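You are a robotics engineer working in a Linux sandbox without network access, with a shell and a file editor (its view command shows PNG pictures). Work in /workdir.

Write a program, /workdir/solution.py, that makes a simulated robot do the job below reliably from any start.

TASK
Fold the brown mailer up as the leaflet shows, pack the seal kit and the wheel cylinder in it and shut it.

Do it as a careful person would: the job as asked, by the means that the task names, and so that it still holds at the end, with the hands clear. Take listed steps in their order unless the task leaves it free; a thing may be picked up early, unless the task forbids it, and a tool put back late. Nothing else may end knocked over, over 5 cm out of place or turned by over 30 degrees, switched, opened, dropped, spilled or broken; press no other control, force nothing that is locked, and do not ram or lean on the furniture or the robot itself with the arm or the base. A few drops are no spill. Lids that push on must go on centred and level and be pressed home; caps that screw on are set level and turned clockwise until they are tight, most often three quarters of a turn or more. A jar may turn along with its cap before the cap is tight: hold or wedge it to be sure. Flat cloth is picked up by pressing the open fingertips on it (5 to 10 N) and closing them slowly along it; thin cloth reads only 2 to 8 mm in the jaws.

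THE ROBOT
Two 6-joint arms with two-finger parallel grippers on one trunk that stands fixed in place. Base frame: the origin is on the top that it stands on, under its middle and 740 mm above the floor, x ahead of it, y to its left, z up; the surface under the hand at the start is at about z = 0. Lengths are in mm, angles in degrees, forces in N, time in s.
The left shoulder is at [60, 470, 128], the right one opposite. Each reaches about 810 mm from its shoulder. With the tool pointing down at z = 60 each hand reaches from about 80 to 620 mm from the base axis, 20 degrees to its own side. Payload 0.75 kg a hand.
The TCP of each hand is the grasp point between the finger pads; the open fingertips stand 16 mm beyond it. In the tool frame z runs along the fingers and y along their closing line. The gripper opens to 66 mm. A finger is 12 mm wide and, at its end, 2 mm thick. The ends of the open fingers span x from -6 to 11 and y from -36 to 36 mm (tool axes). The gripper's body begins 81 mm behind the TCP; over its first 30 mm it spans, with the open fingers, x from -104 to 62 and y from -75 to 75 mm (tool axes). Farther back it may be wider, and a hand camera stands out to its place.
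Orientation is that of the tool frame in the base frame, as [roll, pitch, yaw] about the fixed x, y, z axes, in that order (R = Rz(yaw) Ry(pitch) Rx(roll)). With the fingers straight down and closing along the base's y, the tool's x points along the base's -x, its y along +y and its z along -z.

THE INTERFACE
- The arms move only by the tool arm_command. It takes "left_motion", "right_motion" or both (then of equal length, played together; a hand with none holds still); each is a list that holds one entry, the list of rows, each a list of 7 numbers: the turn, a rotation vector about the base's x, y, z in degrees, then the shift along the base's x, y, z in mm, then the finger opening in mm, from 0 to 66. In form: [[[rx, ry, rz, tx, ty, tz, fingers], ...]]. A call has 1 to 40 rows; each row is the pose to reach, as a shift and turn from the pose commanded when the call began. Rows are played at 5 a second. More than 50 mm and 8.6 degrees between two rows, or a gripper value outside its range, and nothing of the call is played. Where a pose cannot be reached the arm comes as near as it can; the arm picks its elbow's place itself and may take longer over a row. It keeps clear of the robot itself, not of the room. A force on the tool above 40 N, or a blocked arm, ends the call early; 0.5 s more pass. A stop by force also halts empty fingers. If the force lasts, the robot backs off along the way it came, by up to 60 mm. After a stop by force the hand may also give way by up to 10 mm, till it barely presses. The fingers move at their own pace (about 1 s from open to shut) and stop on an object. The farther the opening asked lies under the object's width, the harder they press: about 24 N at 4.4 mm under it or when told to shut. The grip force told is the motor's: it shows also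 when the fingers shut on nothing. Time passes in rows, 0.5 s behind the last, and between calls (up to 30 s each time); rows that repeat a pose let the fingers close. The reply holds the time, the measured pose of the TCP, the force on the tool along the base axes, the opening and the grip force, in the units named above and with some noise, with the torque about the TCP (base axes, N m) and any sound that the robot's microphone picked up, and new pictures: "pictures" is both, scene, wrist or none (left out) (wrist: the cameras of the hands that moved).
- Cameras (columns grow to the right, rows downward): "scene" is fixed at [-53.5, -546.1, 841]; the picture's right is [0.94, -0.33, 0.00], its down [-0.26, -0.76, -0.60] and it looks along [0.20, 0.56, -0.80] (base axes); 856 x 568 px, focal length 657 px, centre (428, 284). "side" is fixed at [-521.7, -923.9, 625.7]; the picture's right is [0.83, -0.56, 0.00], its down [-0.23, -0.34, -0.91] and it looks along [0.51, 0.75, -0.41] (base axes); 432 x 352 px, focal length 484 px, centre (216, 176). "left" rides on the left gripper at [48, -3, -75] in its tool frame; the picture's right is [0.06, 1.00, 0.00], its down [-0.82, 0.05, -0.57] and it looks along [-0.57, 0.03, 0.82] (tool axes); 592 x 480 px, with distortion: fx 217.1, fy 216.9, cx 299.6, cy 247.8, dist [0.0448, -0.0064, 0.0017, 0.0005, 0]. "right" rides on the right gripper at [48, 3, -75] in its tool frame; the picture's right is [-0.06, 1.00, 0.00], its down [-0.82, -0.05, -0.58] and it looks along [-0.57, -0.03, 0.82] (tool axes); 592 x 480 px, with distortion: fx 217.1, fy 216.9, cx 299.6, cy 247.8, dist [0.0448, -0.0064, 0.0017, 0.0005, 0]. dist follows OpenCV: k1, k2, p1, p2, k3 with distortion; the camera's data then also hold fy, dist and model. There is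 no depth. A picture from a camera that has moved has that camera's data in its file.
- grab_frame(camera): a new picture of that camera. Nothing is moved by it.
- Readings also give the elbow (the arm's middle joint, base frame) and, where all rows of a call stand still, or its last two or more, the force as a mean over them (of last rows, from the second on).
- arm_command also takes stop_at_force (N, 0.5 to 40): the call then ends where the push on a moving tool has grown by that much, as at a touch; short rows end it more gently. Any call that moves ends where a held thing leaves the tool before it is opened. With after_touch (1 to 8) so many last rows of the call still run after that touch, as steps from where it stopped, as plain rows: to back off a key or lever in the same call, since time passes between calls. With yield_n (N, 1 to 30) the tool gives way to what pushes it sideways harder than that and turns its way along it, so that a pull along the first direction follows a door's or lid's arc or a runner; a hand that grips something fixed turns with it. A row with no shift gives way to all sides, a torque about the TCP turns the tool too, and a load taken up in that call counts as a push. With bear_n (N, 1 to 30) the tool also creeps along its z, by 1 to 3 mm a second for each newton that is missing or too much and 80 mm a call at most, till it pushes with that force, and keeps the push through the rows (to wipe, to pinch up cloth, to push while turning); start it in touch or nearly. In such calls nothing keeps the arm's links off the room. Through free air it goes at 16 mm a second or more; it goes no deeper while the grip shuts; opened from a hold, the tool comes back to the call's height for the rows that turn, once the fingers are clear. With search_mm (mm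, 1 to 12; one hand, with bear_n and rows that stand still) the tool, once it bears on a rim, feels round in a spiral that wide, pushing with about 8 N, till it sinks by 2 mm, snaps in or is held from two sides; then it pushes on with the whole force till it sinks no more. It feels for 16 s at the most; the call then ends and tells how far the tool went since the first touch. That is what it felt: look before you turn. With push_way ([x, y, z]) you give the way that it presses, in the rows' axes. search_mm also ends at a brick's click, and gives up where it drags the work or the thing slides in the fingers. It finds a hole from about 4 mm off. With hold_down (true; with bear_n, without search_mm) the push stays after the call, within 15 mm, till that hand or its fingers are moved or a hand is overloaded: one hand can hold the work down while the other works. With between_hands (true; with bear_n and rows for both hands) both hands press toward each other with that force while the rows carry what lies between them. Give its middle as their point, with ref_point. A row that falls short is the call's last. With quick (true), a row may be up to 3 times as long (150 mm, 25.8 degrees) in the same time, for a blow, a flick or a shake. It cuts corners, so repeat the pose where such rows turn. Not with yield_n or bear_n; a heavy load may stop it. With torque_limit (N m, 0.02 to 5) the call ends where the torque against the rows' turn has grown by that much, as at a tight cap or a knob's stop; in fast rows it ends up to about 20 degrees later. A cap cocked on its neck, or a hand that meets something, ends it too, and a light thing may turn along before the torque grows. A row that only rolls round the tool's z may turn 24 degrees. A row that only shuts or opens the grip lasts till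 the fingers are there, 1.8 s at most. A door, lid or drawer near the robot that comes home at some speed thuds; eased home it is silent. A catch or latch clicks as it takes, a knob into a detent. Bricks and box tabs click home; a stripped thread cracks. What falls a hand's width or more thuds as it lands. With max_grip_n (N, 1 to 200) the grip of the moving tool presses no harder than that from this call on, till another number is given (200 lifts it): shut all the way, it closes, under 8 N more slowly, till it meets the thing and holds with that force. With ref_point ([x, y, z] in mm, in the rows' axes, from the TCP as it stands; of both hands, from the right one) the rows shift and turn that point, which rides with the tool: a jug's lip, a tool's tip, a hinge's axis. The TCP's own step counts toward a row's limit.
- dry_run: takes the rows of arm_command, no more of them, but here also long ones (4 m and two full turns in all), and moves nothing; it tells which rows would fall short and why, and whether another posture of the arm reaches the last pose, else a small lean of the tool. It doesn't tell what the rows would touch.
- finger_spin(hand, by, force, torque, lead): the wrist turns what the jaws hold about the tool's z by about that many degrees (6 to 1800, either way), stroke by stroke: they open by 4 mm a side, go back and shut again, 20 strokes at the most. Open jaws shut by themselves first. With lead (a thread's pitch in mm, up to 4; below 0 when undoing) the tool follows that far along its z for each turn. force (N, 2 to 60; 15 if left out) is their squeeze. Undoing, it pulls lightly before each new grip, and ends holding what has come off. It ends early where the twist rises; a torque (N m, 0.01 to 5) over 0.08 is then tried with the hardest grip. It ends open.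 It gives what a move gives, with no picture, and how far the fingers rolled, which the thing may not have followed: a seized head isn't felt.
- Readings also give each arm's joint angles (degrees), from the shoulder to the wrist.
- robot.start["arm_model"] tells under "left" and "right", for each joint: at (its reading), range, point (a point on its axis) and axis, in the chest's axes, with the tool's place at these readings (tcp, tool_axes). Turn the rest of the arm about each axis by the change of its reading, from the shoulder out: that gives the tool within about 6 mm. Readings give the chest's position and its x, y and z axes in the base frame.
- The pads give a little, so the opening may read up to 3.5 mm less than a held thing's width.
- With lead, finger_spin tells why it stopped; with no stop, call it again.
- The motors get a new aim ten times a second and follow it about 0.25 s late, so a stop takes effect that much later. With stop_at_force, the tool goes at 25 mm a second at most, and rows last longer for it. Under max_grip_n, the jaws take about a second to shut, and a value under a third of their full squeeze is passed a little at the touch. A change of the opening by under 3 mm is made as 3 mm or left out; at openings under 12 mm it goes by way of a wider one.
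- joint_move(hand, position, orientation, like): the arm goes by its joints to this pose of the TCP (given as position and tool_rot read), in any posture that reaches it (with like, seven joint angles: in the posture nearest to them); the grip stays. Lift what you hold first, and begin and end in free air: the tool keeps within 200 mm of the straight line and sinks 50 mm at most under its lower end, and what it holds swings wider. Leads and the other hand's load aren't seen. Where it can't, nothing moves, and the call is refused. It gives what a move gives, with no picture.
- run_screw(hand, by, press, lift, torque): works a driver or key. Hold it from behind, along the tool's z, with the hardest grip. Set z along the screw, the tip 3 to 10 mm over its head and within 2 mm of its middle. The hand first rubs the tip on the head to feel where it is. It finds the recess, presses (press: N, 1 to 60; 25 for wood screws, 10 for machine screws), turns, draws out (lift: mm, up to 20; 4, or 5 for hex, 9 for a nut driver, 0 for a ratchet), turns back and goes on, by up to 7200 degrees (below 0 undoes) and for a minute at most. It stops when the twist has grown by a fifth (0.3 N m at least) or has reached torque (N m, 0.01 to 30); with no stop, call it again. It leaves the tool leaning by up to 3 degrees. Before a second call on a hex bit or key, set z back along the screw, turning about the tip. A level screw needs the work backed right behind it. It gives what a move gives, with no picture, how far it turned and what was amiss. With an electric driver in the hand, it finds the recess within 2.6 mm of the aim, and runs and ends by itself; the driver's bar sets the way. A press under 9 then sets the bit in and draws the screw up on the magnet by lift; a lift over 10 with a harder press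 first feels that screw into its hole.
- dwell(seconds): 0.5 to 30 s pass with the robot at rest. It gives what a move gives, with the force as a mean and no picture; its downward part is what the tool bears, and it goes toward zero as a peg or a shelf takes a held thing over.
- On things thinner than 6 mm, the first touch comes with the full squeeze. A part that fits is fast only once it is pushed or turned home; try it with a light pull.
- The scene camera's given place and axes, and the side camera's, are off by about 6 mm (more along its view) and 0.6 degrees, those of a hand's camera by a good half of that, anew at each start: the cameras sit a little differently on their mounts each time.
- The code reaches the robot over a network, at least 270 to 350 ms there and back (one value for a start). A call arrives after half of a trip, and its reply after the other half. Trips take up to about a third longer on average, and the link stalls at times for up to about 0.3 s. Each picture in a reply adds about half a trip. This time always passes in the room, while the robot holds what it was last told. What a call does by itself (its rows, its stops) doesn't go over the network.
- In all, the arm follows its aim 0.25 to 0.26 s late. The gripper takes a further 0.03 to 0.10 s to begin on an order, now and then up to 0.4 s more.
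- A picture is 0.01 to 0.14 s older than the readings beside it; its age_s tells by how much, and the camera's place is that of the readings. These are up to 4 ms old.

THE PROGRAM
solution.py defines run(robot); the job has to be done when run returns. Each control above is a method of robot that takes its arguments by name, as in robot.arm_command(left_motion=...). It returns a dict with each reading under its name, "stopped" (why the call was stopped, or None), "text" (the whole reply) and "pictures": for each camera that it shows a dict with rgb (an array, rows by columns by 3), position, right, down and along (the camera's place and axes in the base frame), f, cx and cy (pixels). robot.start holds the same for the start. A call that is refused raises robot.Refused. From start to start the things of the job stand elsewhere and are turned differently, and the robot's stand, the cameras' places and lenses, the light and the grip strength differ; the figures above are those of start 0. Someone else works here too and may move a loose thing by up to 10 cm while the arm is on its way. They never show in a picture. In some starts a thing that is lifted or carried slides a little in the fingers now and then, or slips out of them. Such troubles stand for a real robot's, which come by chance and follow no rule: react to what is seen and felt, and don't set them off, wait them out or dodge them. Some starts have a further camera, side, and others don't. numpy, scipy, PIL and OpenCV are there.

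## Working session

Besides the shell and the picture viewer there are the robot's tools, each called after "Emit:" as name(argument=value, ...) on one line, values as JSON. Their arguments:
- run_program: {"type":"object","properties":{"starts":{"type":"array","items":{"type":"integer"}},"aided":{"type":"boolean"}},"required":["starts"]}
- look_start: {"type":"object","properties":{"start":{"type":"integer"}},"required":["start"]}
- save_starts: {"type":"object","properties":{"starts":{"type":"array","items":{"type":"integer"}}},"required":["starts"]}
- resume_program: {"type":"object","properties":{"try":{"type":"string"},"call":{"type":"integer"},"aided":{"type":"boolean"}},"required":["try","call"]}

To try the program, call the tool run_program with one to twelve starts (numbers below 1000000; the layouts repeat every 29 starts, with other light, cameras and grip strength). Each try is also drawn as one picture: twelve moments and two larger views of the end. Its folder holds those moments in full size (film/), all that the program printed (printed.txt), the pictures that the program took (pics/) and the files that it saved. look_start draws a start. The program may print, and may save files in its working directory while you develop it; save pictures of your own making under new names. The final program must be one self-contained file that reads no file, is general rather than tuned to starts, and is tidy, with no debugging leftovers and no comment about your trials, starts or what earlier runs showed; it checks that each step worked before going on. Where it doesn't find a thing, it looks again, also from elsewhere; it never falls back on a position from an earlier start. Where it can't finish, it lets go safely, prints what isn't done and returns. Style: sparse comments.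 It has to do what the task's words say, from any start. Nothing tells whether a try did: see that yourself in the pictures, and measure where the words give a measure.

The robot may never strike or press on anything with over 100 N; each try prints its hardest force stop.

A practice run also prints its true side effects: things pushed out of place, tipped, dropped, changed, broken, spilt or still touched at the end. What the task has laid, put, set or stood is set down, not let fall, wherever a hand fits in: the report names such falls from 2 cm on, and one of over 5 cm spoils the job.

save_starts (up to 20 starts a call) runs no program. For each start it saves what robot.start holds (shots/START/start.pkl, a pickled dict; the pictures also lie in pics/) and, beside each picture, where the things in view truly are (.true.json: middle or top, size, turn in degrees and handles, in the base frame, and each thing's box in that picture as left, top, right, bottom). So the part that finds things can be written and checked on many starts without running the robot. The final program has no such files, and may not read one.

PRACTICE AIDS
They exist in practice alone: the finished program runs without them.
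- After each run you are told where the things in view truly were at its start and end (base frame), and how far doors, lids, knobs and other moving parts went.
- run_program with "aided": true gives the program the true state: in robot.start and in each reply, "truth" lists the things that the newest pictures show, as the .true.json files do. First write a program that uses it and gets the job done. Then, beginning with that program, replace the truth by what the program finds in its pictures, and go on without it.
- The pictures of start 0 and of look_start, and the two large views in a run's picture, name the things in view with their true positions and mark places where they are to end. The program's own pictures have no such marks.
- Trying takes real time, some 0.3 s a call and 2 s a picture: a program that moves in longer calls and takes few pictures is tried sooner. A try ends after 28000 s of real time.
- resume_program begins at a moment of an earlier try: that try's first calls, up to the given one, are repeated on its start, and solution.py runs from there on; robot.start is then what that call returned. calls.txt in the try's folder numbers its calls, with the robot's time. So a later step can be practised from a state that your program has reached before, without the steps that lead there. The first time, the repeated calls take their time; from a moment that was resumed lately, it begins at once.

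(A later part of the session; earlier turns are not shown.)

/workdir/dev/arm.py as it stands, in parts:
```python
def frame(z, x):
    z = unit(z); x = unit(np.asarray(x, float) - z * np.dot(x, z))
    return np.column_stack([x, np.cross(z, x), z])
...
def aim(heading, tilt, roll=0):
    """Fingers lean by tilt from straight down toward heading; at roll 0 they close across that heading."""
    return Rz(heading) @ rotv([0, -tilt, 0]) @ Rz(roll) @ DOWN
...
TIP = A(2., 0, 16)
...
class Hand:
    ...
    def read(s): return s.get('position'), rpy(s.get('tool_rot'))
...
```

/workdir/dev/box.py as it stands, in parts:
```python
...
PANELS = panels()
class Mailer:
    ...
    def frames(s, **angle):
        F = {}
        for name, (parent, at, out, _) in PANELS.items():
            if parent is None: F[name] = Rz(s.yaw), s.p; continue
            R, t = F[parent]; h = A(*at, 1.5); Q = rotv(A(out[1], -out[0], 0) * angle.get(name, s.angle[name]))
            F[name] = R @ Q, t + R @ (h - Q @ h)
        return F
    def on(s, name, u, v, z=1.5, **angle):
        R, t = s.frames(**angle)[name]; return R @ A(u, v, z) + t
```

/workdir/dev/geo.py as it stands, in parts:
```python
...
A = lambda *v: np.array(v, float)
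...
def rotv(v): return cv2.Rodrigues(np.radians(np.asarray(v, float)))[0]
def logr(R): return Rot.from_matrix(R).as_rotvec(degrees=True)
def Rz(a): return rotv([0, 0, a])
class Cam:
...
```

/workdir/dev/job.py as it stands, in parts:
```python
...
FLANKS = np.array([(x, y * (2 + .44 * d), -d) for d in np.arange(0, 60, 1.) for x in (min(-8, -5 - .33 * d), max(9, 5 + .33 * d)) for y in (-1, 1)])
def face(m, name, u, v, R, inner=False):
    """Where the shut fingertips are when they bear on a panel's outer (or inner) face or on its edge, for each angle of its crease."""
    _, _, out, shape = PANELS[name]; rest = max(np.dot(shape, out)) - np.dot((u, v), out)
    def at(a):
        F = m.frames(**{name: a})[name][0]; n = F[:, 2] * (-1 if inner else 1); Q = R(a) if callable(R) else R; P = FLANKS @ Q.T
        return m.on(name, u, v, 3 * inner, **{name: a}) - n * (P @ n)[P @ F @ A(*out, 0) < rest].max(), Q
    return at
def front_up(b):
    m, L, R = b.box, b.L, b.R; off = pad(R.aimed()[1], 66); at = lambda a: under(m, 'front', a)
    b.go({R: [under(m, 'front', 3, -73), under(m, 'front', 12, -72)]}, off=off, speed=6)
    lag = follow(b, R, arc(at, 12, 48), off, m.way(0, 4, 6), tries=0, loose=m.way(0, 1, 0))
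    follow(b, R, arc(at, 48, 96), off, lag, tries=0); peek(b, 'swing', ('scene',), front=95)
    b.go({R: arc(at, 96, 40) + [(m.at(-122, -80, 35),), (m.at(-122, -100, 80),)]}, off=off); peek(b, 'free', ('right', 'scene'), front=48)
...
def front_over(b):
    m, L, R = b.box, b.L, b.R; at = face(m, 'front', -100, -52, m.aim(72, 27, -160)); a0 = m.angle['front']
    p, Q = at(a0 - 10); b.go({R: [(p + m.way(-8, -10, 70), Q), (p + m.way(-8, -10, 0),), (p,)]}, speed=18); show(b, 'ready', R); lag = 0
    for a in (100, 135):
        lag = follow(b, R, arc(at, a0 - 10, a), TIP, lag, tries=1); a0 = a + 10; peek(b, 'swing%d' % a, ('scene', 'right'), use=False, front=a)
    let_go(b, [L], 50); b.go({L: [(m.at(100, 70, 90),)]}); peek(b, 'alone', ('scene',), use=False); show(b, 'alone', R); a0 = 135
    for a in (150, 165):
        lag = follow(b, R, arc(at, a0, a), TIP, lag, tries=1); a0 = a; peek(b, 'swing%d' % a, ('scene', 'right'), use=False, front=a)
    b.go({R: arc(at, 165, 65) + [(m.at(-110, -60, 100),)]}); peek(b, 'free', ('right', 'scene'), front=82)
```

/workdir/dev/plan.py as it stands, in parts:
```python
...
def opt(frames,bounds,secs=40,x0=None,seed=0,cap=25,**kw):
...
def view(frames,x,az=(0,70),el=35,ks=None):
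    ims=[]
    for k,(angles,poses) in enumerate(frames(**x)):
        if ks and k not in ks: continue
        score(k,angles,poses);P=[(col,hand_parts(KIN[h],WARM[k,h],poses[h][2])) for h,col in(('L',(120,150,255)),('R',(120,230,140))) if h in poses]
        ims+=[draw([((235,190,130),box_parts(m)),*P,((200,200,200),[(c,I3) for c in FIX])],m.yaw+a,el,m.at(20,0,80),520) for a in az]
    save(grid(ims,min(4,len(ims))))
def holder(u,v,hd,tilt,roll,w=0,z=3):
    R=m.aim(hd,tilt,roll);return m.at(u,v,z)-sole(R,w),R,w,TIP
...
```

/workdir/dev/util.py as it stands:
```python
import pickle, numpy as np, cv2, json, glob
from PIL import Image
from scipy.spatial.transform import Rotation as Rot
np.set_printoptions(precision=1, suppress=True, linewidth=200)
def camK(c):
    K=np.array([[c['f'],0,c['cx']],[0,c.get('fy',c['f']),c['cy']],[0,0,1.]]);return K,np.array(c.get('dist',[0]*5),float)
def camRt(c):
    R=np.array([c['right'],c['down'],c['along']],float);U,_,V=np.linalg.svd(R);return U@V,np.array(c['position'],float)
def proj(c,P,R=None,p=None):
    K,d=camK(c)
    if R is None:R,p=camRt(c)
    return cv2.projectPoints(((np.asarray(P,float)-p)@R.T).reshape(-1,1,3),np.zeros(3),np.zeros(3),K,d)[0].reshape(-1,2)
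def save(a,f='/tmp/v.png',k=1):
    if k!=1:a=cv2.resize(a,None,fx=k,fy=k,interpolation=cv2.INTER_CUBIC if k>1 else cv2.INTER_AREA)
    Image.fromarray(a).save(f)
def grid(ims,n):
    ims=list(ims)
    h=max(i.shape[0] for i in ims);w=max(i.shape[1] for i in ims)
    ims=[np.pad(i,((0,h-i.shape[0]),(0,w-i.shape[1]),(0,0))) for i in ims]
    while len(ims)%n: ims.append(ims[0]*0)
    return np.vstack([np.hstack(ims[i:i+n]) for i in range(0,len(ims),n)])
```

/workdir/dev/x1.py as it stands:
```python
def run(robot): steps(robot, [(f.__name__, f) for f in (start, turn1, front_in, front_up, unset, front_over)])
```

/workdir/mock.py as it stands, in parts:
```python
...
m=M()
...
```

```bash
cd /workdir && cat dev/dbg.py dev/chk.py dev/geo.py; cat mock.py rs.py b.sh l.sh v.py; cat dev/plan.py
```

```text
import pickle, os, json
LOG = open('log.txt', 'w')
np.set_printoptions(precision=1, suppress=True, linewidth=200)
def log(*a): print(*a, file=LOG, flush=True)
MOCK = os.getcwd() == '/tmp/mock'
TRUTH, TRACE, N = {}, [], [0]
NAMES = {'front wall': 'front', 'back wall': 'back', 'lid': 'lid', 'tuck flap': 'tuck'}
for _s, _n in (('left', 'L'), ('right', 'R')):
    NAMES.update({_s + k: v + _n for k, v in ((' front ear', 'fear'), (' back ear', 'bear'), (' lid wing', 'wing'), (' outer wall', 'outer'), (' wall top', 'top'), (' inner wall', 'inner'))})
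KNOWN = tuple(h + k + ':' for h in ('left_', 'right_') for k in ('position', 'tool_rot', 'force', 'torque', 'gripper_width', 'gripper_force', 'joint angles', 'elbow')) + ('time_s', 'chest', 'taken', 'stops so', 'left_mean', 'right_mean', 'left joints allow', 'right joints allow', 'left_still', 'right_still')
def take(r):
    for x in r.get('truth') or []:
        k = x['name'].replace('brown mailer ', ''); TRUTH[NAMES.get(k, k)] = x
_call, _go = Bot.call, Bot.go
def _logged(s, name, **a):
    N[0] += 1; r = _call(s, name, **a); take(r)
    for l in r.get('text', '').split('\n'):
        if l and not l.startswith(KNOWN) and name != 'grab_frame': log(N[0], '>>', l[:230])
    return r
def _traced(s, ways, *a, **k):
    q0 = {h: h.q() for h in ways}
    r = _go(s, ways, *a, **k)
    for h in ways:
        TRACE.append(dict(n=N[0], h=h.name, q0=q0[h], q=h.q(), aim=h.aim, way=h.way, bias=h.bias, qc=h.aim + h.lead(h.aim), F=h.get('force'), M=h.get('torque'), z=h.tip()[2], stop=r['stopped']))
    if r['stopped'] and 'limit' in r['stopped']: raise Failed('stop')
    return r
Bot.call, Bot.go = _logged, _traced
def show(b, tag, *hs, off=TIP):
    m = b.box
    for h in hs or (b.L, b.R):
        log(N[0], tag, h.name[0], 'tip', m.local(h.tip(off)), 'err', (h.tip(off) - h.aimed(off)[0]) @ Rz(m.yaw), 'F', (h.get('force') @ Rz(m.yaw)).round(), 'w', h.width())
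def peek(b, tag, cams=('scene',), use=True, **expect):
    TRUTH.clear(); m = b.box
    if MOCK:
        b.r.expect(b, tag, expect); return
    for c in cams:
        r = b.call('grab_frame', camera=c)
        pickle.dump((r, b.last), open('%03d_%s_%s.pkl' % (N[0], tag, c), 'wb'))
    t = TRUTH.get('brown mailer')
    log(N[0], tag, 't', b.last['time_s'], t and (t['centre'], t['yaw'] + 90, t['tilt']), ' '.join('%s=%.0f' % (k, TRUTH[k]['now']) for k in PANELS if abs(TRUTH.get(k, {}).get('now', 0)) >= 1.5))
    if use:
        if t and t['tilt'] < 3: m.p, m.yaw = A(*t['centre'][:2], 0), t['yaw'] + 90
        m.angle.update({k: TRUTH[k]['now'] for k in PANELS if 'now' in TRUTH.get(k, {})})
DQ0 = A(2.0, .4, -.5, -3.3, -.4, .2), A(-.2, 0, .3, -.3, .25, -4.3)
def steps(robot, todo):
    """Runs the steps; /workdir/resume.pkl (if there) is the state saved after one of them."""
    old = pickle.load(open('/workdir/resume.pkl', 'rb')) if os.path.exists('/workdir/resume.pkl') else None
    if old: robot.start.setdefault('arm_model', old['arm_model'])
    b = Bot(robot); model = robot.start['arm_model']; take(robot.start)
    if MOCK: robot.bot = b
    if old:
        for h in (b.L, b.R): vars(h).update(old[h.name])
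        vars(b.box).update(old['box']); vars(b).update(old['bot']); N[0] = old['n']
        todo = todo[[n for n, _ in todo].index(old['step']) + 1:]
        if MOCK: robot.place(old)
    for name, f in todo:
        log('==', name)
        try: f(b)
        except Failed as e: log('FAILED', e); peek(b, 'failed', ('scene', 'left', 'right')); return
        st = dict(step=name, n=N[0], arm_model=model, box=vars(b.box), last={k: v for k, v in b.last.items() if k != 'pictures'},
                  bot={k: v for k, v in vars(b).items() if k not in ('r', 'last', 'box', 'L', 'R')})
        for h in (b.L, b.R): st[h.name] = {k: v for k, v in vars(h).items() if k not in ('bot', 'kin')}
        pickle.dump(st, open('state_%s.pkl' % name, 'wb'))
"""clearance model (dev only)"""
from scipy.spatial import ConvexHull
import itertools
def boxv(x,y,z): return np.array(list(itertools.product(x,y,z)),float)
class Cvx:
    def __init__(s,name,V,step=7):
        s.name,s.V=name,np.array(V,float);H=ConvexHull(s.V);s.tri=H.simplices;s.triN=H.equations[:,:3]
        s.eq=np.unique(H.equations.round(4),axis=0);E={tuple(sorted(e)) for t in H.simplices for e in itertools.combinations(t,2)}
        s.P=np.vstack([np.linspace(s.V[a],s.V[b],2+int(np.linalg.norm(s.V[a]-s.V[b])/step)) for a,b in E]);s.c=s.V.mean(0);s.r=np.linalg.norm(s.V-s.c,axis=1).max()
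def dist(a,Ta,b,Tb,far=40):
    R=Tb[0].T@Ta[0];t=Tb[0].T@(Ta[1]-Tb[1])
    if np.linalg.norm(R@a.c+t-b.c)-a.r-b.r>far: return far
    return min(((a.P@R.T+t)@b.eq[:,:3].T+b.eq[:,3]).max(1).min(),(((b.P-t)@R)@a.eq[:,:3].T+a.eq[:,3]).max(1).min(),far)
def fing(sg,lo): 
    L=[((-3,7),(0,2),16),((-9,12),(1.2,9),0)] if lo else [((-9,12),(1.2,9),0),((-22,22),(3.6,27),-36),((-28,28),(5,32),-53),((-28,28),(5,32),-75)]
    return Cvx('tip' if lo else 'finger',np.vstack([boxv(x,[sg*k for k in y],[z]) for x,y,z in L]),4)
FING={(sg,lo):fing(sg,lo) for sg in(1,-1) for lo in(0,1)}
BODY=[Cvx('rail',boxv((-33,25),(-75,75),(-105,-75))),Cvx('cam',boxv((25,62),(-9,9),(-95,-72))),Cvx('block',boxv((-115,-55),(-22,22),(-148,-92))),
      Cvx('bracket',boxv((-60,-30),(-20,20),(-150,-115))),Cvx('body',boxv((-33,33),(-33,33),(-225,-105)))]
FORE=Cvx('forearm',boxv((-28,28),(-28,28),(0,300)),15)
ring=lambda r,c:[(c[0]+r*np.cos(a),c[1]+r*np.sin(a),c[2]) for a in np.arange(8)*np.pi/4]
FIX=[Cvx('polefoot',ring(50,(0,0,4))+ring(45,(0,0,60))+ring(30,(-5,0,100))),Cvx('pole',ring(22,(-5,0,90))+ring(22,(-100,0,650)),15)]
ARMBASE=[Cvx('armbase',ring(75,(60,y,4))+ring(65,(60,y,90))) for y in(470,-470)]
PAN={k:Cvx(k,[(u,v,z) for u,v in p[3] for z in(0,3)],5) for k,p in PANELS.items()}
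I3=(np.eye(3),np.zeros(3))
def hand_parts(kin,q,w):
    p,R,_,pt=kin.fk(q,True)
    out=[(c,(R,p+R[:,1]*k[0]*w/2)) for k,c in FING.items()]+[(c,(R,p)) for c in BODY]
    return out+[(FORE,(frame(pt[2]-pt[4],[0,0,1]),pt[4]))]
def box_parts(m): return [(PAN[k],T) for k,T in m.frames().items()]
def near(X,Y,far=40): return min(((dist(a,Ta,b,Tb,far),a.name,b.name) for a,Ta in X for b,Tb in Y),default=(far,'',''))
def lowest(X): return min(((c.V@T[0].T+T[1])[:,2].min(),c.name,'table') for c,T in X)
def leaflet(t):
    R=Rz(t['yaw']+90);return Cvx('leaflet',[R@A(u,v,z)+A(*t['centre'][:2],0) for v in(-210,210) for u,z in((-96,0),(96,0),(50,265),(60,265))],15)
def goods(T):
    a,b=A(*T['seal kit']['centre']),A(*T['wheel cylinder']['centre']);d=a-b;R=Rz(np.degrees(np.arctan2(d[1],d[0])));c=A(*(a+b)[:2]/2,0)
    return [Cvx('board',boxv((-95,95),(-80,80),(0,12))@R.T+c,15),Cvx('goods',boxv((-72,72),(-44,44),(12,39))@R.T+c,15)]
def draw(parts,az,el,ctr,size=380,W=380):
    f=Rz(az)@A(np.cos(np.radians(el)),0,-np.sin(np.radians(el)));r=Rz(az)@A(0,-1,0);d=np.cross(f,r)
    im=np.full((W*4//5,W,3),255,np.uint8);zb=np.full(im.shape[:2],1e9,np.float32);Y,X=np.mgrid[:im.shape[0],:W]
    for col,L in parts:
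        for c,T in L:
            V=(c.V@T[0].T+T[1]-ctr)@np.c_[r,d,f];V[:,:2]=V[:,:2]*W/size+(W/2,W*.4)
            for t,n in zip(c.tri,c.triN@T[0].T):
                if n@f>-1e-3: continue
                m=np.zeros(im.shape[:2],np.uint8);cv2.fillConvexPoly(m,np.int32(V[t,:2]*8),1,shift=3)
                k=np.linalg.lstsq(np.c_[V[t,:2],np.ones(3)],V[t,2],rcond=None)[0];z=np.clip(k[0]*X+k[1]*Y+k[2],V[t,2].min(),V[t,2].max())
                m=(m>0)&(z<zb);zb[m]=z[m];im[m]=np.array(col)*(.6+.4*abs(n@unit([.35,.55,.75])))
    return im
import numpy as np, cv2
from scipy.spatial.transform import Rotation as Rot
from scipy.optimize import least_squares
A = lambda *v: np.array(v, float)
def unit(v):
    v = np.asarray(v, float); return v / np.linalg.norm(v)
def rpy(v): return Rot.from_euler('xyz', v, degrees=True).as_matrix()
def rotv(v): return cv2.Rodrigues(np.radians(np.asarray(v, float)))[0]
def logr(R): return Rot.from_matrix(R).as_rotvec(degrees=True)
def Rz(a): return rotv([0, 0, a])
class Cam:
    def __init__(s, c):
        U, _, V = np.linalg.svd(np.array([c['right'], c['down'], c['along']], float).T)
        s.R, s.p = U @ V, np.array(c['position'], float)
        s.f = A(c['f'], c.get('fy', c['f'])); s.c = A(c['cx'], c['cy']); s.d = np.array(c.get('dist', [0] * 5), float)
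        s.rgb = np.asarray(c['rgb']); s.img = s.rgb.astype(np.float32)
    def pix(s, Q):
        z = np.maximum(Q[..., 2], 1.); x, y = Q[..., 0] / z, Q[..., 1] / z
        r2 = np.minimum(x * x + y * y, 4.); k1, k2, p1, p2, k3 = s.d
        k = 1 + r2 * (k1 + r2 * (k2 + r2 * k3))
        return np.stack([x * k + 2 * p1 * x * y + p2 * (r2 + 2 * x * x), y * k + p1 * (r2 + 2 * y * y) + 2 * p2 * x * y], -1) * s.f + s.c
    def proj(s, P, R=None, p=None):
        return s.pix((P - (s.p if p is None else p)) @ (s.R if R is None else R))
    def sample(s, q, img=None):
        q = q.astype(np.float32)
        return cv2.remap(s.img if img is None else img, q[..., 0], q[..., 1], cv2.INTER_LINEAR, borderValue=0)
HALF = [(-106, 0), (-106.8, 4), (-109, 7.4), (-112.5, 9.7), (-116.6, 10.5), (-116.6, 85), (-114.8, 85), (-113, 106.3), (-98.4, 132.3), (-58, 132.3), None,
        (-52.9, 136), (-52.9, 153.2), (-48.7, 153.2), (-48.7, 160), (-45.7, 223), (-12, 223), None, (12, 223), (45.7, 223), (48.7, 160), (48.7, 153.2), (52.9, 153.2), (52.9, 136), None,
        (58, 132.3), (98.4, 132.3), (113, 106.3), (113.5, 98), None, (124.5, 97.7), (131.8, 108.4), (141, 118), (150.7, 126), (160.3, 132.8), (189.5, 132.9), (209, 77), None,
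        (218, 72.6), (255, 72.4), (263, 70), (268.5, 65.6), (272.3, 60), (274.2, 52), (274.2, 0)]
def outline(half=HALF, step=4.):
    P, N, I = [], [], []
    for i, (a, b) in enumerate(zip(half, half[1:])):
        if a is None or b is None: continue
        a, b = A(*a), A(*b); L = np.linalg.norm(b - a)
        if L < 3.6: continue
        t = (b - a) / L; n = max(1, int((L - 3) / step))
        for k in range(n):
            q = a + t * (L / 2 + (k - (n - 1) / 2) * step)
            for sg in (1, -1):
                P.append((q[0], q[1] * sg, 3)); N.append((-t[1], t[0] * sg, 0)); I.append(i)
    return np.array(P), np.array(N), np.array(I)
OUT_P, OUT_N, OUT_I = outline()
def edge_search(cam, q, n, reach, feat):
    ts = np.arange(-reach - 3, reach + 3.01, .5)
    v = cam.sample(q[:, None] + n[:, None] * ts[None, :, None], feat)
    g = v[:, :-2] - v[:, 2:]
    g = cv2.GaussianBlur(g, (0, 0), 1., sigmaY=.01)
    inner = np.minimum(v[:, 0:-10], v[:, 2:-8]); outer = np.maximum(v[:, 10:], v[:, 8:-2])
    gg = g[:, 4:-4] * (1 - .3 * np.abs(ts[5:-5]) / reach) * (inner > .55) * (outer > .17)
    k = gg.argmax(1); r = np.arange(len(q))
    a, b, c = g[r, k + 3], g[r, k + 4], g[r, k + 5]
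    d = ts[k + 5] + .5 * np.clip(.5 * (a - c) / np.minimum(a - 2 * b + c, -1e-6), -1, 1)
    return d, gg[r, k] > .035
def fit_flat(cam, R, p, reaches=(24, 16, 10, 6, 4, 3)):
    """Camera pose (R, p) in the blank's frame."""
    h, w = cam.img.shape[:2]
    red = cv2.GaussianBlur(cam.img[..., 0] * .7 + cam.img[..., 1] * .3, (0, 0), .6)
    g = np.stack(np.meshgrid(np.arange(-90, 240, 15.), np.arange(-60, 61, 15.), [3.]), -1).reshape(1, -1, 3)
    v = cam.sample(cam.proj(g, R, p), red); feat = red / np.percentile(v[v > 0], 70)
    for reach in reaches:
        q = cam.proj(OUT_P, R, p); T = np.cross(OUT_N, A(0, 0, 1))
        t = cam.proj(OUT_P + T, R, p) - q; n = np.c_[t[:, 1], -t[:, 0]]; n /= np.linalg.norm(n, axis=1)[:, None]
        n *= np.sign(((cam.proj(OUT_P + OUT_N, R, p) - q) * n).sum(1))[:, None]
        d, ok = edge_search(cam, q, n, reach, feat)
        ok &= (q > 6).all(1) & (q < (w - 6, h - 6)).all(1) & (((OUT_P - p) @ R)[:, 2] > 20)
        tgt = ((q * n).sum(1) + d)[ok]; R0, p0 = R, p
        f = lambda x: np.r_[(cam.proj(OUT_P[ok], rotv(x[3:]) @ R0, p0 + x[:3]) * n[ok]).sum(1) - tgt, x[:3] / 30, x[3:] / 8]
        s = least_squares(f, np.zeros(6), loss='cauchy', f_scale=reach / 6, max_nfev=15)
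        R, p = rotv(s.x[3:]) @ R0, p0 + s.x[:3]
    res = s.fun[:-6]
    return R, p, dict(ok=ok, res=res, n=n, q=q, d=d, good=int((np.abs(res) < 1).sum()), rms=np.sqrt(np.mean(np.minimum(res ** 2, 1))), H=s.jac.T @ s.jac)
#!/usr/bin/env python3
"""mock.py START [draw az el tag...]: run solution.py on ideal kinematics; reports reach and clearances per call"""
import sys,os,pickle,json,glob,numpy as np
sys.path.insert(0,'/workdir/dev');import util
s=int(sys.argv[1]);os.makedirs('/tmp/mock',exist_ok=True);os.chdir('/tmp/mock');ARG=sys.argv[2:]
exec(compile(open('/workdir/solution.py').read(),'solution.py','exec'));exec(open('/workdir/dev/chk.py').read())
st=pickle.load(open(f'/workdir/shots/{s}/start.pkl','rb'))
TT=[{t['name']:t for f in glob.glob(f'/workdir/shots/{k}/pics/*.true.json') for t in json.load(open(f))['things']} for k in range(29)];T=TT[s]
ROOM=[(c,I3) for t in ([T] if os.environ.get('OWN') else TT) for c in([leaflet(t['box leaflet'])] if 'box leaflet' in t else [])+goods(t)]
IMS=[]
class M:
    class Refused(Exception):pass
    def __init__(s):
        s.start=dict(st,truth=list(T.values()));s.s={k:v for k,v in s.start.items() if k not in('pictures','text')};s.worst={};s.first=True
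        s.k={h:Kin(st['arm_model'][h],A(0,0,128)) for h in('left','right')};s.q={h:s.k[h].q0 for h in s.k};s.hist={h:[] for h in s.k};s.w={h:66 for h in s.k}
    def place(s,old):
        s.first=False
        for h in s.k: s.k[h]=Kin(old['arm_model'][h],A(0,0,128));s.q[h]=s.k[h].ik(*old[h]['cmd'],old[h]['aim'])[0];s.w[h]=old[h]['grip'];s.qa=None
        s.s=s.bot.last=old['last']
    def parts(s):
        return {h:hand_parts(s.k[h],s.q[h]-H.lead(s.q[h])+H.dq,s.w[h]) for h,H in(('left',s.bot.L),('right',s.bot.R))}
    def note(s,k,d):
        if d[0]<s.worst.get(k,(99,))[0]: s.worst[k]=d
    def check(s,moved):
        P=s.parts();s.note('hh',near(P['left'],P['right']))
        for h in moved:
            X=[x for x in P[h] if x[0].name!='tip'];s.note(h[0]+'wp',(abs(s.q[h][4])-10,'',''));s.note(h[0]+'fix',near(P[h],[(c,I3) for c in FIX+ARMBASE]));s.note(h[0]+'low',lowest([x for x in X if x[0].name!='finger']));s.note(h[0]+'room',near(X[2:],ROOM,25))
    def expect(s,b,tag,e):
        m=b.box
        if s.first: t=T['brown mailer'];m.p,m.yaw=A(*t['centre'][:2],0),t['yaw']+90;s.first=False
        if 'pose' in e: x,y,m.yaw=e.pop('pose');m.p=A(x,y,0)
        m.angle.update(e);P=s.parts();B=box_parts(m)
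        for h in P: s.note(h[0]+'box',near([x for x in P[h] if x[0].name!='tip'],[x for x in B if x[0].name!='base']))
        print(tag,' '.join('%s:%.0f(%s/%s)'%(k,*d) for k,d in s.worst.items() if d[0]<(25 if k=='hh' or 'fix' in k else 12)));s.worst={}
        if ARG and any(a in tag for a in ARG[3:]):
            for az in ARG[1].split(','):
                im=draw([((235,190,130),B),((120,150,255),P['left']),((120,230,140),P['right']),((200,200,200),[(c,I3) for c in FIX])],m.yaw+float(az),float(ARG[2]),m.at(20,0,80),520);cv2.putText(im,tag,(3,14),0,.5,(255,0,0));IMS.append(im)
    def arm_command(s,**a):
        hs=[h for h in s.k if h+'_motion' in a];P0={h:s.k[h].fk(s.q[h]) for h in hs};PP=dict(P0)
        for i in range(len(a[hs[0]+'_motion'][0])):
            big=0
            for h in hs:
                r=a[h+'_motion'][0][i];p,R=P0[h][0]+r[3:6],rotv(r[:3])@P0[h][1];pp,RR=PP[h];PP[h]=p,R;big+=np.linalg.norm(p-pp)+np.linalg.norm(logr(R@RR.T))
                assert np.linalg.norm(p-pp)<50 and np.linalg.norm(logr(R@RR.T))<8.6,('row too long',h,p-pp,logr(R@RR.T))
                s.q[h],e=s.k[h].ik(p,R,s.q[h]);s.hist[h].append(s.q[h]);s.w[h]=r[6]
            if big>3: s.check(hs)
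        s.s=dict(s.s,stopped=None)
        for h in hs:
            q=np.zeros(7);q[JOINTS]=qa=s.q[h]-getattr(s.bot,h[0].upper()).lead(s.q[h]);p,R=s.k[h].fk(qa)
            s.s.update({h+'_position':p,h+'_tool_rot':Rot.from_matrix(R).as_euler('xyz',degrees=True),h+'_joint angles':q,h+'_gripper_width':s.w[h]})
        return s.s
    def dwell(s,**a): return s.s
    joint_move=dwell
    def grab_frame(s,camera): return dict(truth=s.start['truth'],pictures={})
m=M()
try: run(m);print('mock ok')
except Exception as e:
    import traceback;tb=traceback.extract_tb(e.__traceback__);L=open('/workdir/solution.py').read().split('\n');print('FAIL',repr(e),[(t.name,t.lineno,L[t.lineno-1].strip()[:90] if 'solution' in t.filename else '') for t in tb[3:6]])
for h,v in m.hist.items():
    if len(v)>1:print(h,np.min(v,0).round(),np.max(v,0).round(),'maxstep',np.abs(np.diff(v,axis=0)).max(0).round())
if IMS: util.save(util.grid(IMS,min(4,len(IMS))))
#!/usr/bin/env python3
"""rs.py RUNNO STEP: arm a resume from the state saved after STEP (no args: disarm)"""
import sys,os,glob,pickle,shutil
if len(sys.argv)<2:
    if os.path.exists('/workdir/resume.pkl'): os.remove('/workdir/resume.pkl')
else:
    d=glob.glob('/workdir/runs/%03d*'%int(sys.argv[1]))[0];shutil.copy(f'{d}/state_{sys.argv[2]}.pkl','/workdir/resume.pkl')
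    print('try',os.path.basename(d),'call',pickle.load(open('/workdir/resume.pkl','rb'))['n'])
#!/bin/bash
cd /workdir; cat dev/geo.py dev/box.py dev/arm.py dev/dbg.py "$@" > solution.py; python3 -m py_compile solution.py
#!/bin/bash
cat $(ls -td /workdir/runs/*/ | head -1)log.txt
#!/usr/bin/env python3
"""v.py [run] pattern... : montage of saved pkl pictures of a run (default newest)"""
import sys,os; sys.path.insert(0,'/workdir/dev')
from util import *
a=sys.argv[1:]
runs=sorted(glob.glob('/workdir/runs/*'),key=os.path.getmtime)
run=runs[-1]
if a and a[0].startswith('@'): run=sorted(glob.glob('/workdir/runs/'+a.pop(0)[1:]+'*'))[0]
W=420;n=3
while a and a[0][:2] in('w=','n='):
    k=a.pop(0)
    if k[0]=='w':W=int(k[2:])
    else:n=int(k[2:])
fs=[f for p in a for f in sorted(glob.glob(f'{run}/[0-9]*{p}*.pkl'))]
ims=[]
for f in fs:
    r,last=pickle.load(open(f,'rb'))
    for k,c in r['pictures'].items():
        im=c['rgb']
        if k in('scene','side'):
            m=[t for t in r.get('truth') or [] if t['name']=='brown mailer']
            ctr=np.array(m[0]['centre'] if m else [200,100,0.])+[20,0,50]
            q=proj(c,[ctr])[0];s=230*c['f']/np.linalg.norm(ctr-c['position'])
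            M=np.array([[W/2/s,0,W/2-q[0]*W/2/s],[0,W/2/s,W*.405-q[1]*W/2/s]])
            im=cv2.warpAffine(im,M,(W,int(W*.81)),flags=cv2.INTER_CUBIC)
        else: im=cv2.resize(im[::-1,::-1],(W,int(W*.81)),interpolation=cv2.INTER_AREA)
        im=np.ascontiguousarray(im);cv2.putText(im,os.path.basename(f)[:-4],(3,14),0,.5,(255,0,0),1);ims.append(im)
save(grid(ims,min(n,len(ims))))
"""stance optimiser (dev only): opt(frames(params)->list of (angles, {hand:(p,R,w,off)}), bounds)"""
import sys,pickle,json,glob,time
sys.path.insert(0,'/workdir/dev')
from util import *
for f in('geo','box','arm','chk'): exec(open(f'/workdir/dev/{f}.py').read())
exec(open('/workdir/dev/job.py').read())
ST=pickle.load(open('/workdir/shots/0/start.pkl','rb'))
KIN={h[0].upper():Kin(ST['arm_model'][h],A(0,0,128)) for h in('left','right')}
TT=[{t['name']:t for f in glob.glob(f'/workdir/shots/{k}/pics/*.true.json') for t in json.load(open(f))['things']} for k in range(29)]
class Set:
    def __init__(s,parts):
        s.P=np.vstack([c.P@T[0].T+T[1] for c,T in parts]).astype(np.float32);s.pn=np.concatenate([[c.name]*len(c.P) for c,T in parts])
        N=[c.eq[:,:3]@T[0].T for c,T in parts];s.N=np.vstack(N).astype(np.float32);s.d=np.concatenate([c.eq[:,3]-n@T[1] for n,(c,T) in zip(N,parts)]).astype(np.float32)
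        s.i=np.cumsum([0]+[len(n) for n in N[:-1]]);s.names=[c.name for c,T in parts];s.lo,s.hi=s.P.min(0)-40,s.P.max(0)+40
def half(a,b):
    k=((a.P>b.lo)&(a.P<b.hi)).all(1)
    if not k.any(): return 40,'',''
    D=np.maximum.reduceat(b.N@a.P[k].T+b.d[:,None],b.i,0);j,i=np.unravel_index(D.argmin(),D.shape)
    return float(D[j,i]),a.pn[k][i],b.names[j]
def gap(a,b):
    y=half(b,a);return min(half(a,b),(y[0],y[2],y[1]))
FIXS=Set([(c,I3) for c in FIX+ARMBASE])
def room(skip=(22,),only=None):
    L=[t for k,t in enumerate(TT) if k not in skip and(only is None or k in only)]
    return Set([(leaflet(t['box leaflet']),I3) for t in L if 'box leaflet' in t]),Set([(c,I3) for t in L for c in goods(t)])
LEAF,GOODS=room()
m=Mailer();m.p,m.yaw=A(140,138,0),40.
WARM={}
def score(k,angles,poses,skip=('base',),goods=True):
    m.angle.update(dict.fromkeys(PANELS,0.));m.angle.update(angles);out={};H={}
    B=Set([x for x in box_parts(m) if x[0].name not in skip])
    for h,(p,R,w,off) in poses.items():
        kin=KIN[h];p=p-R@off;q,e=kin.ik(p,R,WARM[k,h]) if (k,h) in WARM else (None,9)
        if e>1 or q[4]<0: q=kin.solve(p,R)
        if q is None: return {h+'reach':(-60-np.linalg.norm(p-R[:,2]*200-kin.point[1])/20,'','')}
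        WARM[k,h]=q;X=hand_parts(kin,q,w);H[h]=Set(X);Y=Set([x for x in X if x[0].name not in('tip','finger')]);Fi=Set([x for x in X if x[0].name=='finger'])
        pt=kin.fk(q,True)[3]
        out[h+'wp']=(min(q[4]-8,124-q[4]+12),'','');out[h+'roll']=(175-max(abs(q[5]),abs(q[3]))+5,'','');out[h+'elbow']=(min(q[2]-15,172-q[2]+10),'','')
        out[h+'fix']=(lambda g:(g[0]-8,*g[1:]))(gap(H[h],FIXS));out[h+'box']=gap(Y,B);g=gap(Fi,B);out[h+'fbox']=(g[0]+14,*g[1:]);out[h+'low']=(Y.P[:,2].min(),'','')
        out[h+'leaf']=half(Y,LEAF)
        if goods: out[h+'goods']=half(Y,GOODS)
    if len(H)>1: out['hh']=(lambda g:(g[0]-6,*g[1:]))(gap(H['L'],H['R']))
    return out
def opt(frames,bounds,secs=40,x0=None,seed=0,cap=25,**kw):
    names=list(bounds);lo,hi=np.array([bounds[n] for n in names],float).T;rng=np.random.default_rng(seed)
    def ev(x):
        return {(k,n):v for k,f in enumerate(frames(**dict(zip(names,x)))) for n,v in score(k,*f,**kw).items()}
    def cost(x): return np.log(np.exp(-np.minimum([v[0] for v in ev(x).values()],cap)/3).sum())*3
    t=time.time();P=[]
    if x0: P.append((cost(x:=np.array(x0,float)),x))
    while time.time()-t<secs*.3: x=rng.uniform(lo,hi);P.append((cost(x),x))
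    P=sorted(P,key=lambda a:a[0])[:4];n=0
    while time.time()-t<secs:
        f=(time.time()-t)/secs;i=n%(len(P) if f<.7 else 1);n+=1
        x=np.clip(P[i][1]+rng.normal(size=len(lo))*(hi-lo)*.2*(1.1-f)*(rng.random(len(lo))<.5),lo,hi);c=cost(x)
        if c<P[i][0]: P[i]=c,x
        if f>.65: P.sort(key=lambda a:a[0])
    for c,x in P[:2 if secs else 1]:
        print('%.0f'%-c,' '.join('%s=%.0f'%a for a in zip(names,x)),'|',' '.join('%d%s:%.0f(%s/%s)'%(*k,*v) for k,v in sorted(ev(x).items(),key=lambda a:a[1][0])[:6]))
    return dict(zip(names,P[0][1]))
def view(frames,x,az=(0,70),el=35,ks=None):
    ims=[]
    for k,(angles,poses) in enumerate(frames(**x)):
        if ks and k not in ks: continue
        score(k,angles,poses);P=[(col,hand_parts(KIN[h],WARM[k,h],poses[h][2])) for h,col in(('L',(120,150,255)),('R',(120,230,140))) if h in poses]
        ims+=[draw([((235,190,130),box_parts(m)),*P,((200,200,200),[(c,I3) for c in FIX])],m.yaw+a,el,m.at(20,0,80),520) for a in az]
    save(grid(ims,min(4,len(ims))))
def holder(u,v,hd,tilt,roll,w=0,z=3):
    R=m.aim(hd,tilt,roll);return m.at(u,v,z)-sole(R,w),R,w,TIP
def pusher(name,spot,angles,R,w=0):
    n=m.frames(**angles)[name][0][:,2];off=pad(R,w) if w else TIP
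    return m.on(name,*spot,0,**angles)-n*nose(R,n),R,w,off
```

View /workdir/start0/pics/000_scene.png

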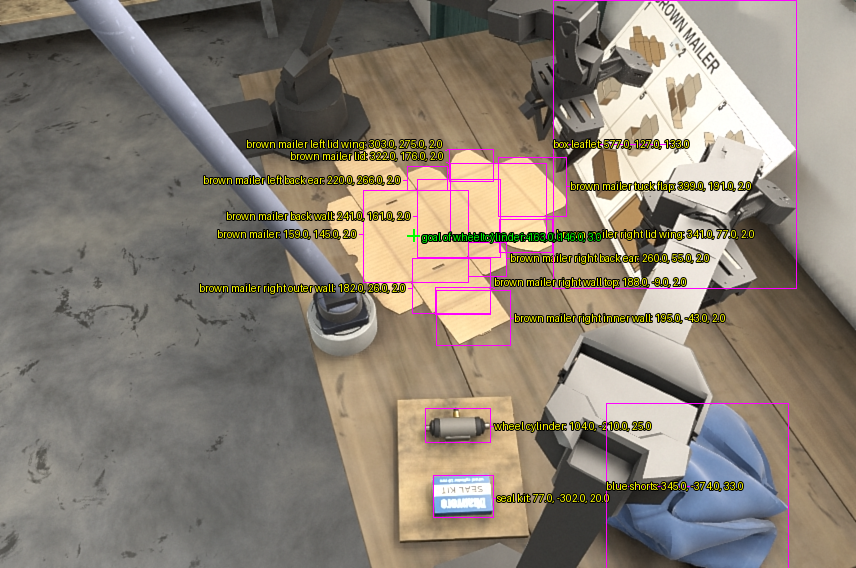

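```bash
cd /workdir && python3 - <<'E'
s=open('dev/job.py').read()
a=s.index('def face(');b=s.index('def front_up')
s=s[:a]+'''def face(m, name, u, v, R, inner=False, steep=-90):
    """Where the shut fingertips are when they bear on a panel's outer (or inner) face, for each angle of its crease.
    Below the angle steep their flank bears on its edge and goes along with that."""
    _, _, out, shape = PANELS[name]; rest = max(np.dot(shape, out)) - np.dot((u, v), out); edge = A(u, v) + rest * A(*out)
    def at(a):
        k = {name: max(a, steep)}; F = m.frames(**k)[name][0]; n = F[:, 2] * (-1 if inner else 1); Q = R(a) if callable(R) else R; P = FLANKS @ Q.T
        return m.on(name, u, v, 3 * inner, **k) - n * (P @ n)[P @ F @ A(*out, 0) < rest].max() + m.on(name, *edge, 0, **{name: a}) - m.on(name, *edge, 0, **k), Q
    return at
'''+s[b:]
s=s.replace("at = face(m, 'front', -100, -52, m.aim(72, 27, -160))","at = face(m, 'front', -100, -52, m.aim(72, 27, -160), steep=100)")
open('dev/job.py','w').write(s)
E
./b.sh dev/job.py dev/x1.py && ./mock.py 0 && cat /tmp/mock/log.txt | cut -c1-150 | head -30; ./rs.py 34 unset
```

```text
swing100 rfix:6(finger/polefoot) rbox:-0(finger/front)
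swing135 lbox:8(finger/front) rbox:6(finger/front)
alone hh:24(rail/cam) rbox:6(finger/front)
swing150 rbox:8(finger/front)
swing165 rbox:10(finger/front)
free 
mock ok
left [ 29. -20. 137.  46.  38. 139.] [ 55.   3. 143.  67.  64. 146.] maxstep [6. 4. 3. 4. 5. 3.]
right [69.  9. 82. 18. 29. 84.] [ 84.  33. 110.  27.  71. 127.] maxstep [ 3.  4.  5.  4.  6. 10.]
== front_over
70 ready r tip [-117.6  -52.    17.1] err [-0.  0.  0.] F [-0.  1. -8.] w 0.0
    lack [0. 0. 0.] lag [ 0.  0. -0.] F [-0.  1. -8.] other [-4.  4. 21.]
    lack [ 0.  0. -0.] lag [ 0.  0. -0.] F [-0.  1. -8.] other [-4.  4. 21.]
85 alone r tip [-21.1 -52.   39.7] err [-0. -0.  0.] F [-0.  1. -8.] w 0.0
    lack [ 0. -0. -0.] lag [ 0.  0. -0.] F [-0.  1. -8.] other [-4.  4. 21.]
    lack [-0. -0. -0.] lag [ 0.  0. -0.] F [-0.  1. -8.] other [-4.  4. 21.]
try 034_start0 call 69
```

Emit:
resume_program(try="034_start0", call=69, aided=true)

```text
start 0: the program ran to its end; ended at 141 s after 33 calls; force stops 0; side effects: none; picture: runs/035_start0/film.png
truly, at the start (base frame, mm): brown mailer middle [159.0, 145.0, 2.0], turned -79.0 degrees; seal kit middle [77.0, -302.0, 20.0], turned 164.0 degrees; brown mailer inside top [163.0, 146.0, 3.0], turned -79.0 degrees; wheel cylinder middle [104.0, -210.0, 25.0], turned 164.0 degrees; brown mailer right lid wing middle [341.0, 77.0, 2.0], turned to 0.0 degrees (shut 90.0, open 0.0); brown mailer right back ear middle [260.0, 55.0, 2.0], turned to 0.0 degrees (shut 90.0, open 0.0); brown mailer lid middle [322.0, 176.0, 2.0], turned to -0.0 degrees (shut 90.0, open 0.0); brown mailer tuck flap middle [399.0, 191.0, 2.0], turned to -0.0 degrees (shut 90.0, open 0.0); brown mailer back wall middle [241.0, 161.0, 2.0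], turned to -0.0 degrees (shut 90.0, open 0.0); blue shorts middle [345.0, -374.0, 33.0], its own corners (two of the hem, then the upper outer ends) [[337.0, -426.0, 1.0], [454.0, -421.0, 1.0], [468.0, -313.0, 3.0], [319.0, -286.0, 3.0]], the middle of its top edge [424.0, -358.0, 1.0], 18% lying open; box leaflet middle [577.0, 127.0, 133.0], turned -96.0 degrees; brown mailer right outer wall middle [182.0, 26.0, 2.0], turned to -0.0 degrees (shut 90.0, open 0.0); brown mailer right wall top middle [188.0, -9.0, 2.0], turned to -0.0 degrees (shut 90.0, open 0.0); brown mailer right inner wall middle [195.0, -43.0, 2.0], turned to -0.0 degrees (shut 90.0, open 0.0); brown mailer left lid wing middle [303.0, 275.0, 2.0], turned to 0.0 degrees (shut 90.0, open 0.0); brown mailer left back ear middle [220.0, 266.0, 2.0], turned to 0.0 degrees (shut 90.0, open 0.0)
truly, at the end (base frame, mm): brown mailer middle [187.0, 174.0, 2.0], turned -41.0 degrees; seal kit middle [77.0, -302.0, 20.0], turned 164.0 degrees; brown mailer inside top [190.0, 177.0, 3.0], turned -41.0 degrees; wheel cylinder middle [104.0, -210.0, 25.0], turned 164.0 degrees; brown mailer left back ear middle [159.0, 306.0, 2.0], turned to 0.2 degrees (shut 90.0, open 0.0); brown mailer back wall middle [242.0, 237.0, 2.0], turned to -0.0 degrees (shut 90.0, open 0.0); brown mailer left outer wall middle [95.0, 252.0, 2.0], turned to 0.0 degrees (shut 90.0, open 0.0); brown mailer left front ear middle [66.0, 198.0, 31.0], turned to -0.0 degrees (shut 90.0, open 0.0); brown mailer left wall top middle [68.0, 276.0, 2.0], turned to -0.0 degrees (shut 90.0, open 0.0); brown mailer front wall middle [148.0, 128.0, 32.0], turned to 73.5 degrees (shut 90.0, open 0.0); brown mailer left lid wing middle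 [219.0, 365.0, 2.0], turned to 0.1 degrees (shut 90.0, open 0.0); brown mailer lid middle [296.0, 300.0, 2.0], turned to 0.0 degrees (shut 90.0, open 0.0); brown mailer right front ear middle [231.0, 59.0, 32.0], turned to 5.5 degrees (shut 90.0, open 0.0); brown mailer left inner wall middle [42.0, 299.0, 2.0], turned to -0.0 degrees (shut 90.0, open 0.0); brown mailer right back ear middle [322.0, 166.0, 2.0], turned to 0.1 degrees (shut 90.0, open 0.0); brown mailer right outer wall middle [279.0, 95.0, 2.0], turned to 0.0 degrees (shut 90.0, open 0.0)
truly, parts that move: brown mailer right lid wing turns from 90 (shut) to 0 (open) degrees: 0 at the start, 0 to 0 on the way, 0 at the end; brown mailer right back ear turns from 90 (shut) to 0 (open) degrees: 0 at the start, 0 to 0.1 on the way, 0.1 at the end; brown mailer lid turns from 90 (shut) to 0 (open) degrees: -0 at the start, -0.1 to -0 on the way, 0 at the end; brown mailer tuck flap turns from 90 (shut) to 0 (open) degrees: -0 at the start, -0 to -0 on the way, -0 at the end; brown mailer back wall turns from 90 (shut) to 0 (open) degrees: -0 at the start, -0 to 0.1 on the way, -0 at the end; brown mailer right outer wall turns from 90 (shut) to 0 (open) degrees: -0 at the start, -0.1 to 0.2 on the way, 0 at the end; brown mailer right wall top turns from 90 (shut) to 0 (open) degrees: -0 at the start, -0 to 0.9 on the way, 0.7 at the end; brown mailer right inner wall turns from 90 (shut) to 0 (open) degrees: -0 at the start, -0 to -0 on the way, -0 at the end
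```

```bash
cd /workdir && ./l.sh | cut -c1-200; ./v.py w=400 n=4 swing alone free
```

```text
== front_over
70 ready r tip [-119.3  -52.4   15.8] err [-1.7 -0.4 -1.3] F [-9. -9.  1.] w 0.0
    lack [ 1.4 -0.1  2.6] lag [ 2.4 -2.7 -2.5] F [-14.  -8.   1.] other [-4.  3. 20.]
    lack [0.3 0.8 2.4] lag [ 3.7 -2.8 -0.3] F [-12.  -6.  -2.] other [-4.  4. 20.]
81 swing100 t 117.8 ([137.0, 132.0, 2.0], 37.0, 0) front=100 fearR=5
    lack [-0.3 -0.1 -1.8] lag [ 4.2 -1.9  1.2] F [-15.  -8.   4.] other [-4.  3. 22.]
87 swing135 t 123.3 ([138.0, 132.0, 2.0], 37.0, 0) front=133
91 alone t 128.9 ([174.0, 161.0, 2.0], 46.0, 0) front=80 fearR=6
91 alone r tip [-16.4 -53.1  40.1] err [ 0.5  0.8 -0.8] F [-8. -6.  3.] w 0.0
    lack [-0.7  1.5  0.1] lag [1.1 0.4 2. ] F [-12. -10.   2.] other [ 7. -7. -3.]
95 swing150 t 131.5 ([181.0, 168.0, 2.0], 48.0, 0) front=76 fearR=6
    lack [-0.2 -0.1 -0.6] lag [1.2 0.4 1.9] F [-11.  -8.   3.] other [ 7. -6. -5.]
99 swing165 t 134.6 ([187.0, 173.0, 2.0], 49.0, 0) front=75 fearR=6
102 free t 139.6 ([187.0, 174.0, 2.0], 49.0, 0) front=74 fearR=6
```

View /tmp/v.png

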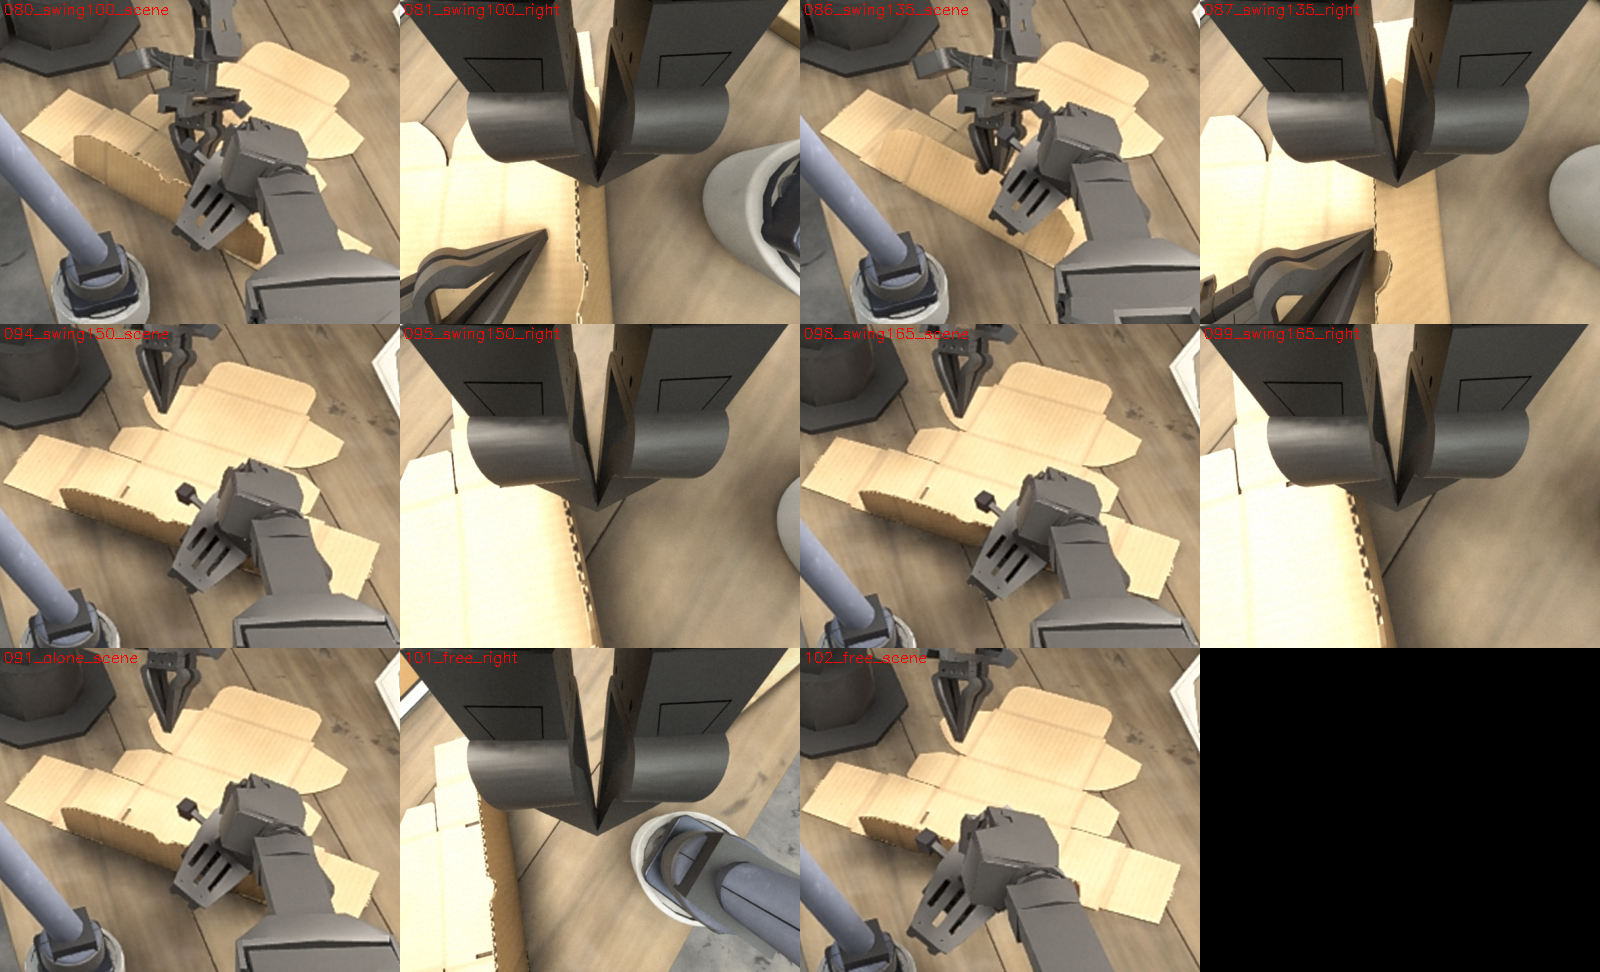

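```bash
cd /workdir
cat > /tmp/o1.py <<'E'
exec(open('/workdir/dev/plan.py').read())
top=float(sys.argv[1]);fr=float(sys.argv[2])
def fork(a,phi,lead):
    t=A(np.cos(np.radians(a+lead)),0,np.sin(np.radians(a+lead)));c,s=np.cos(np.radians(phi)),np.sin(np.radians(phi))
    return Rz(m.yaw)@frame(-c*t+s*A(0,1,0),-s*t-c*A(0,1,0))
def F(u,v,hd,tilt,roll,phi,h):
    out=[]
    for a in(40,75,100,top):
        Q0=m.aim(90,52,90);Q1=fork(max(a,85),phi,-3);k=min(a/85,1);Q=rotv(logr(Q1@Q0.T)*k)@Q0
        w=66 if a<60 else 30 if a<90 else 6
        ang=dict(back=a,front=fr,bearR=20 if a<60 else 0);n=m.frames(**ang)['back'][0][:,2]
        off=TIP+A(0,w/2,0)*(-1 if Q[:,1]@n>0 else 1)
        out.append((ang,dict(L=holder(u,v,hd,tilt,roll),R=(m.on('back',51.5+h,-76,0,**ang),Q,w,off))))
    return out
x=opt(F,dict(u=(-6,10),v=(-20,40),hd=(-130,20),tilt=(25,56),roll=(-180,180),phi=(45,68),h=(45,57)),100,skip=('base','bearR'))
pickle.dump(x,open('/tmp/x%d_%d.pkl'%(top,fr),'wb'))
if len(sys.argv)>3: view(F,x,az=(60,),ks=None)
E
export OMP_NUM_THREADS=1; (python3 /tmp/o1.py 110 74 v > /tmp/a.txt &  python3 /tmp/o1.py 122 0 > /tmp/b.txt; wait); cat /tmp/a.txt /tmp/b.txt
```

```text
-5 u=-5 v=-1 hd=-12 tilt=25 roll=159 phi=59 h=46 | 3Lbox:-1(cam/lid) 0Rleaf:0(body/leaflet) 1Rbox:1(rail/wingR) 2Rbox:2(rail/wingR) 3Rbox:2(rail/wingR) 1Rfbox:7(finger/wingR)
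-5 u=-2 v=37 hd=-14 tilt=25 roll=180 phi=57 h=54 | 3Lbox:-1(cam/lid) 1Rbox:-0(rail/wingR) 0Rleaf:1(body/leaflet) 2Rbox:1(rail/wingR) 3Rbox:1(rail/wingR) 1Rfbox:6(finger/wingR)
-4 u=-2 v=15 hd=-48 tilt=43 roll=-142 phi=59 h=49 | 0Rleaf:-0(body/leaflet) 3Lbox:0(cam/lid) 1Rbox:1(rail/wingR) 2Rbox:3(rail/wingR) 3Rbox:3(rail/wingR) 1Rfbox:6(finger/wingR)
-5 u=-5 v=40 hd=-30 tilt=43 roll=180 phi=58 h=54 | 3Lbox:-1(cam/lid) 0Rleaf:-0(body/leaflet) 1Rbox:0(rail/wingR) 2Rbox:1(rail/wingR) 3Rbox:1(rail/wingR) 1Rfbox:6(finger/wingR)
```

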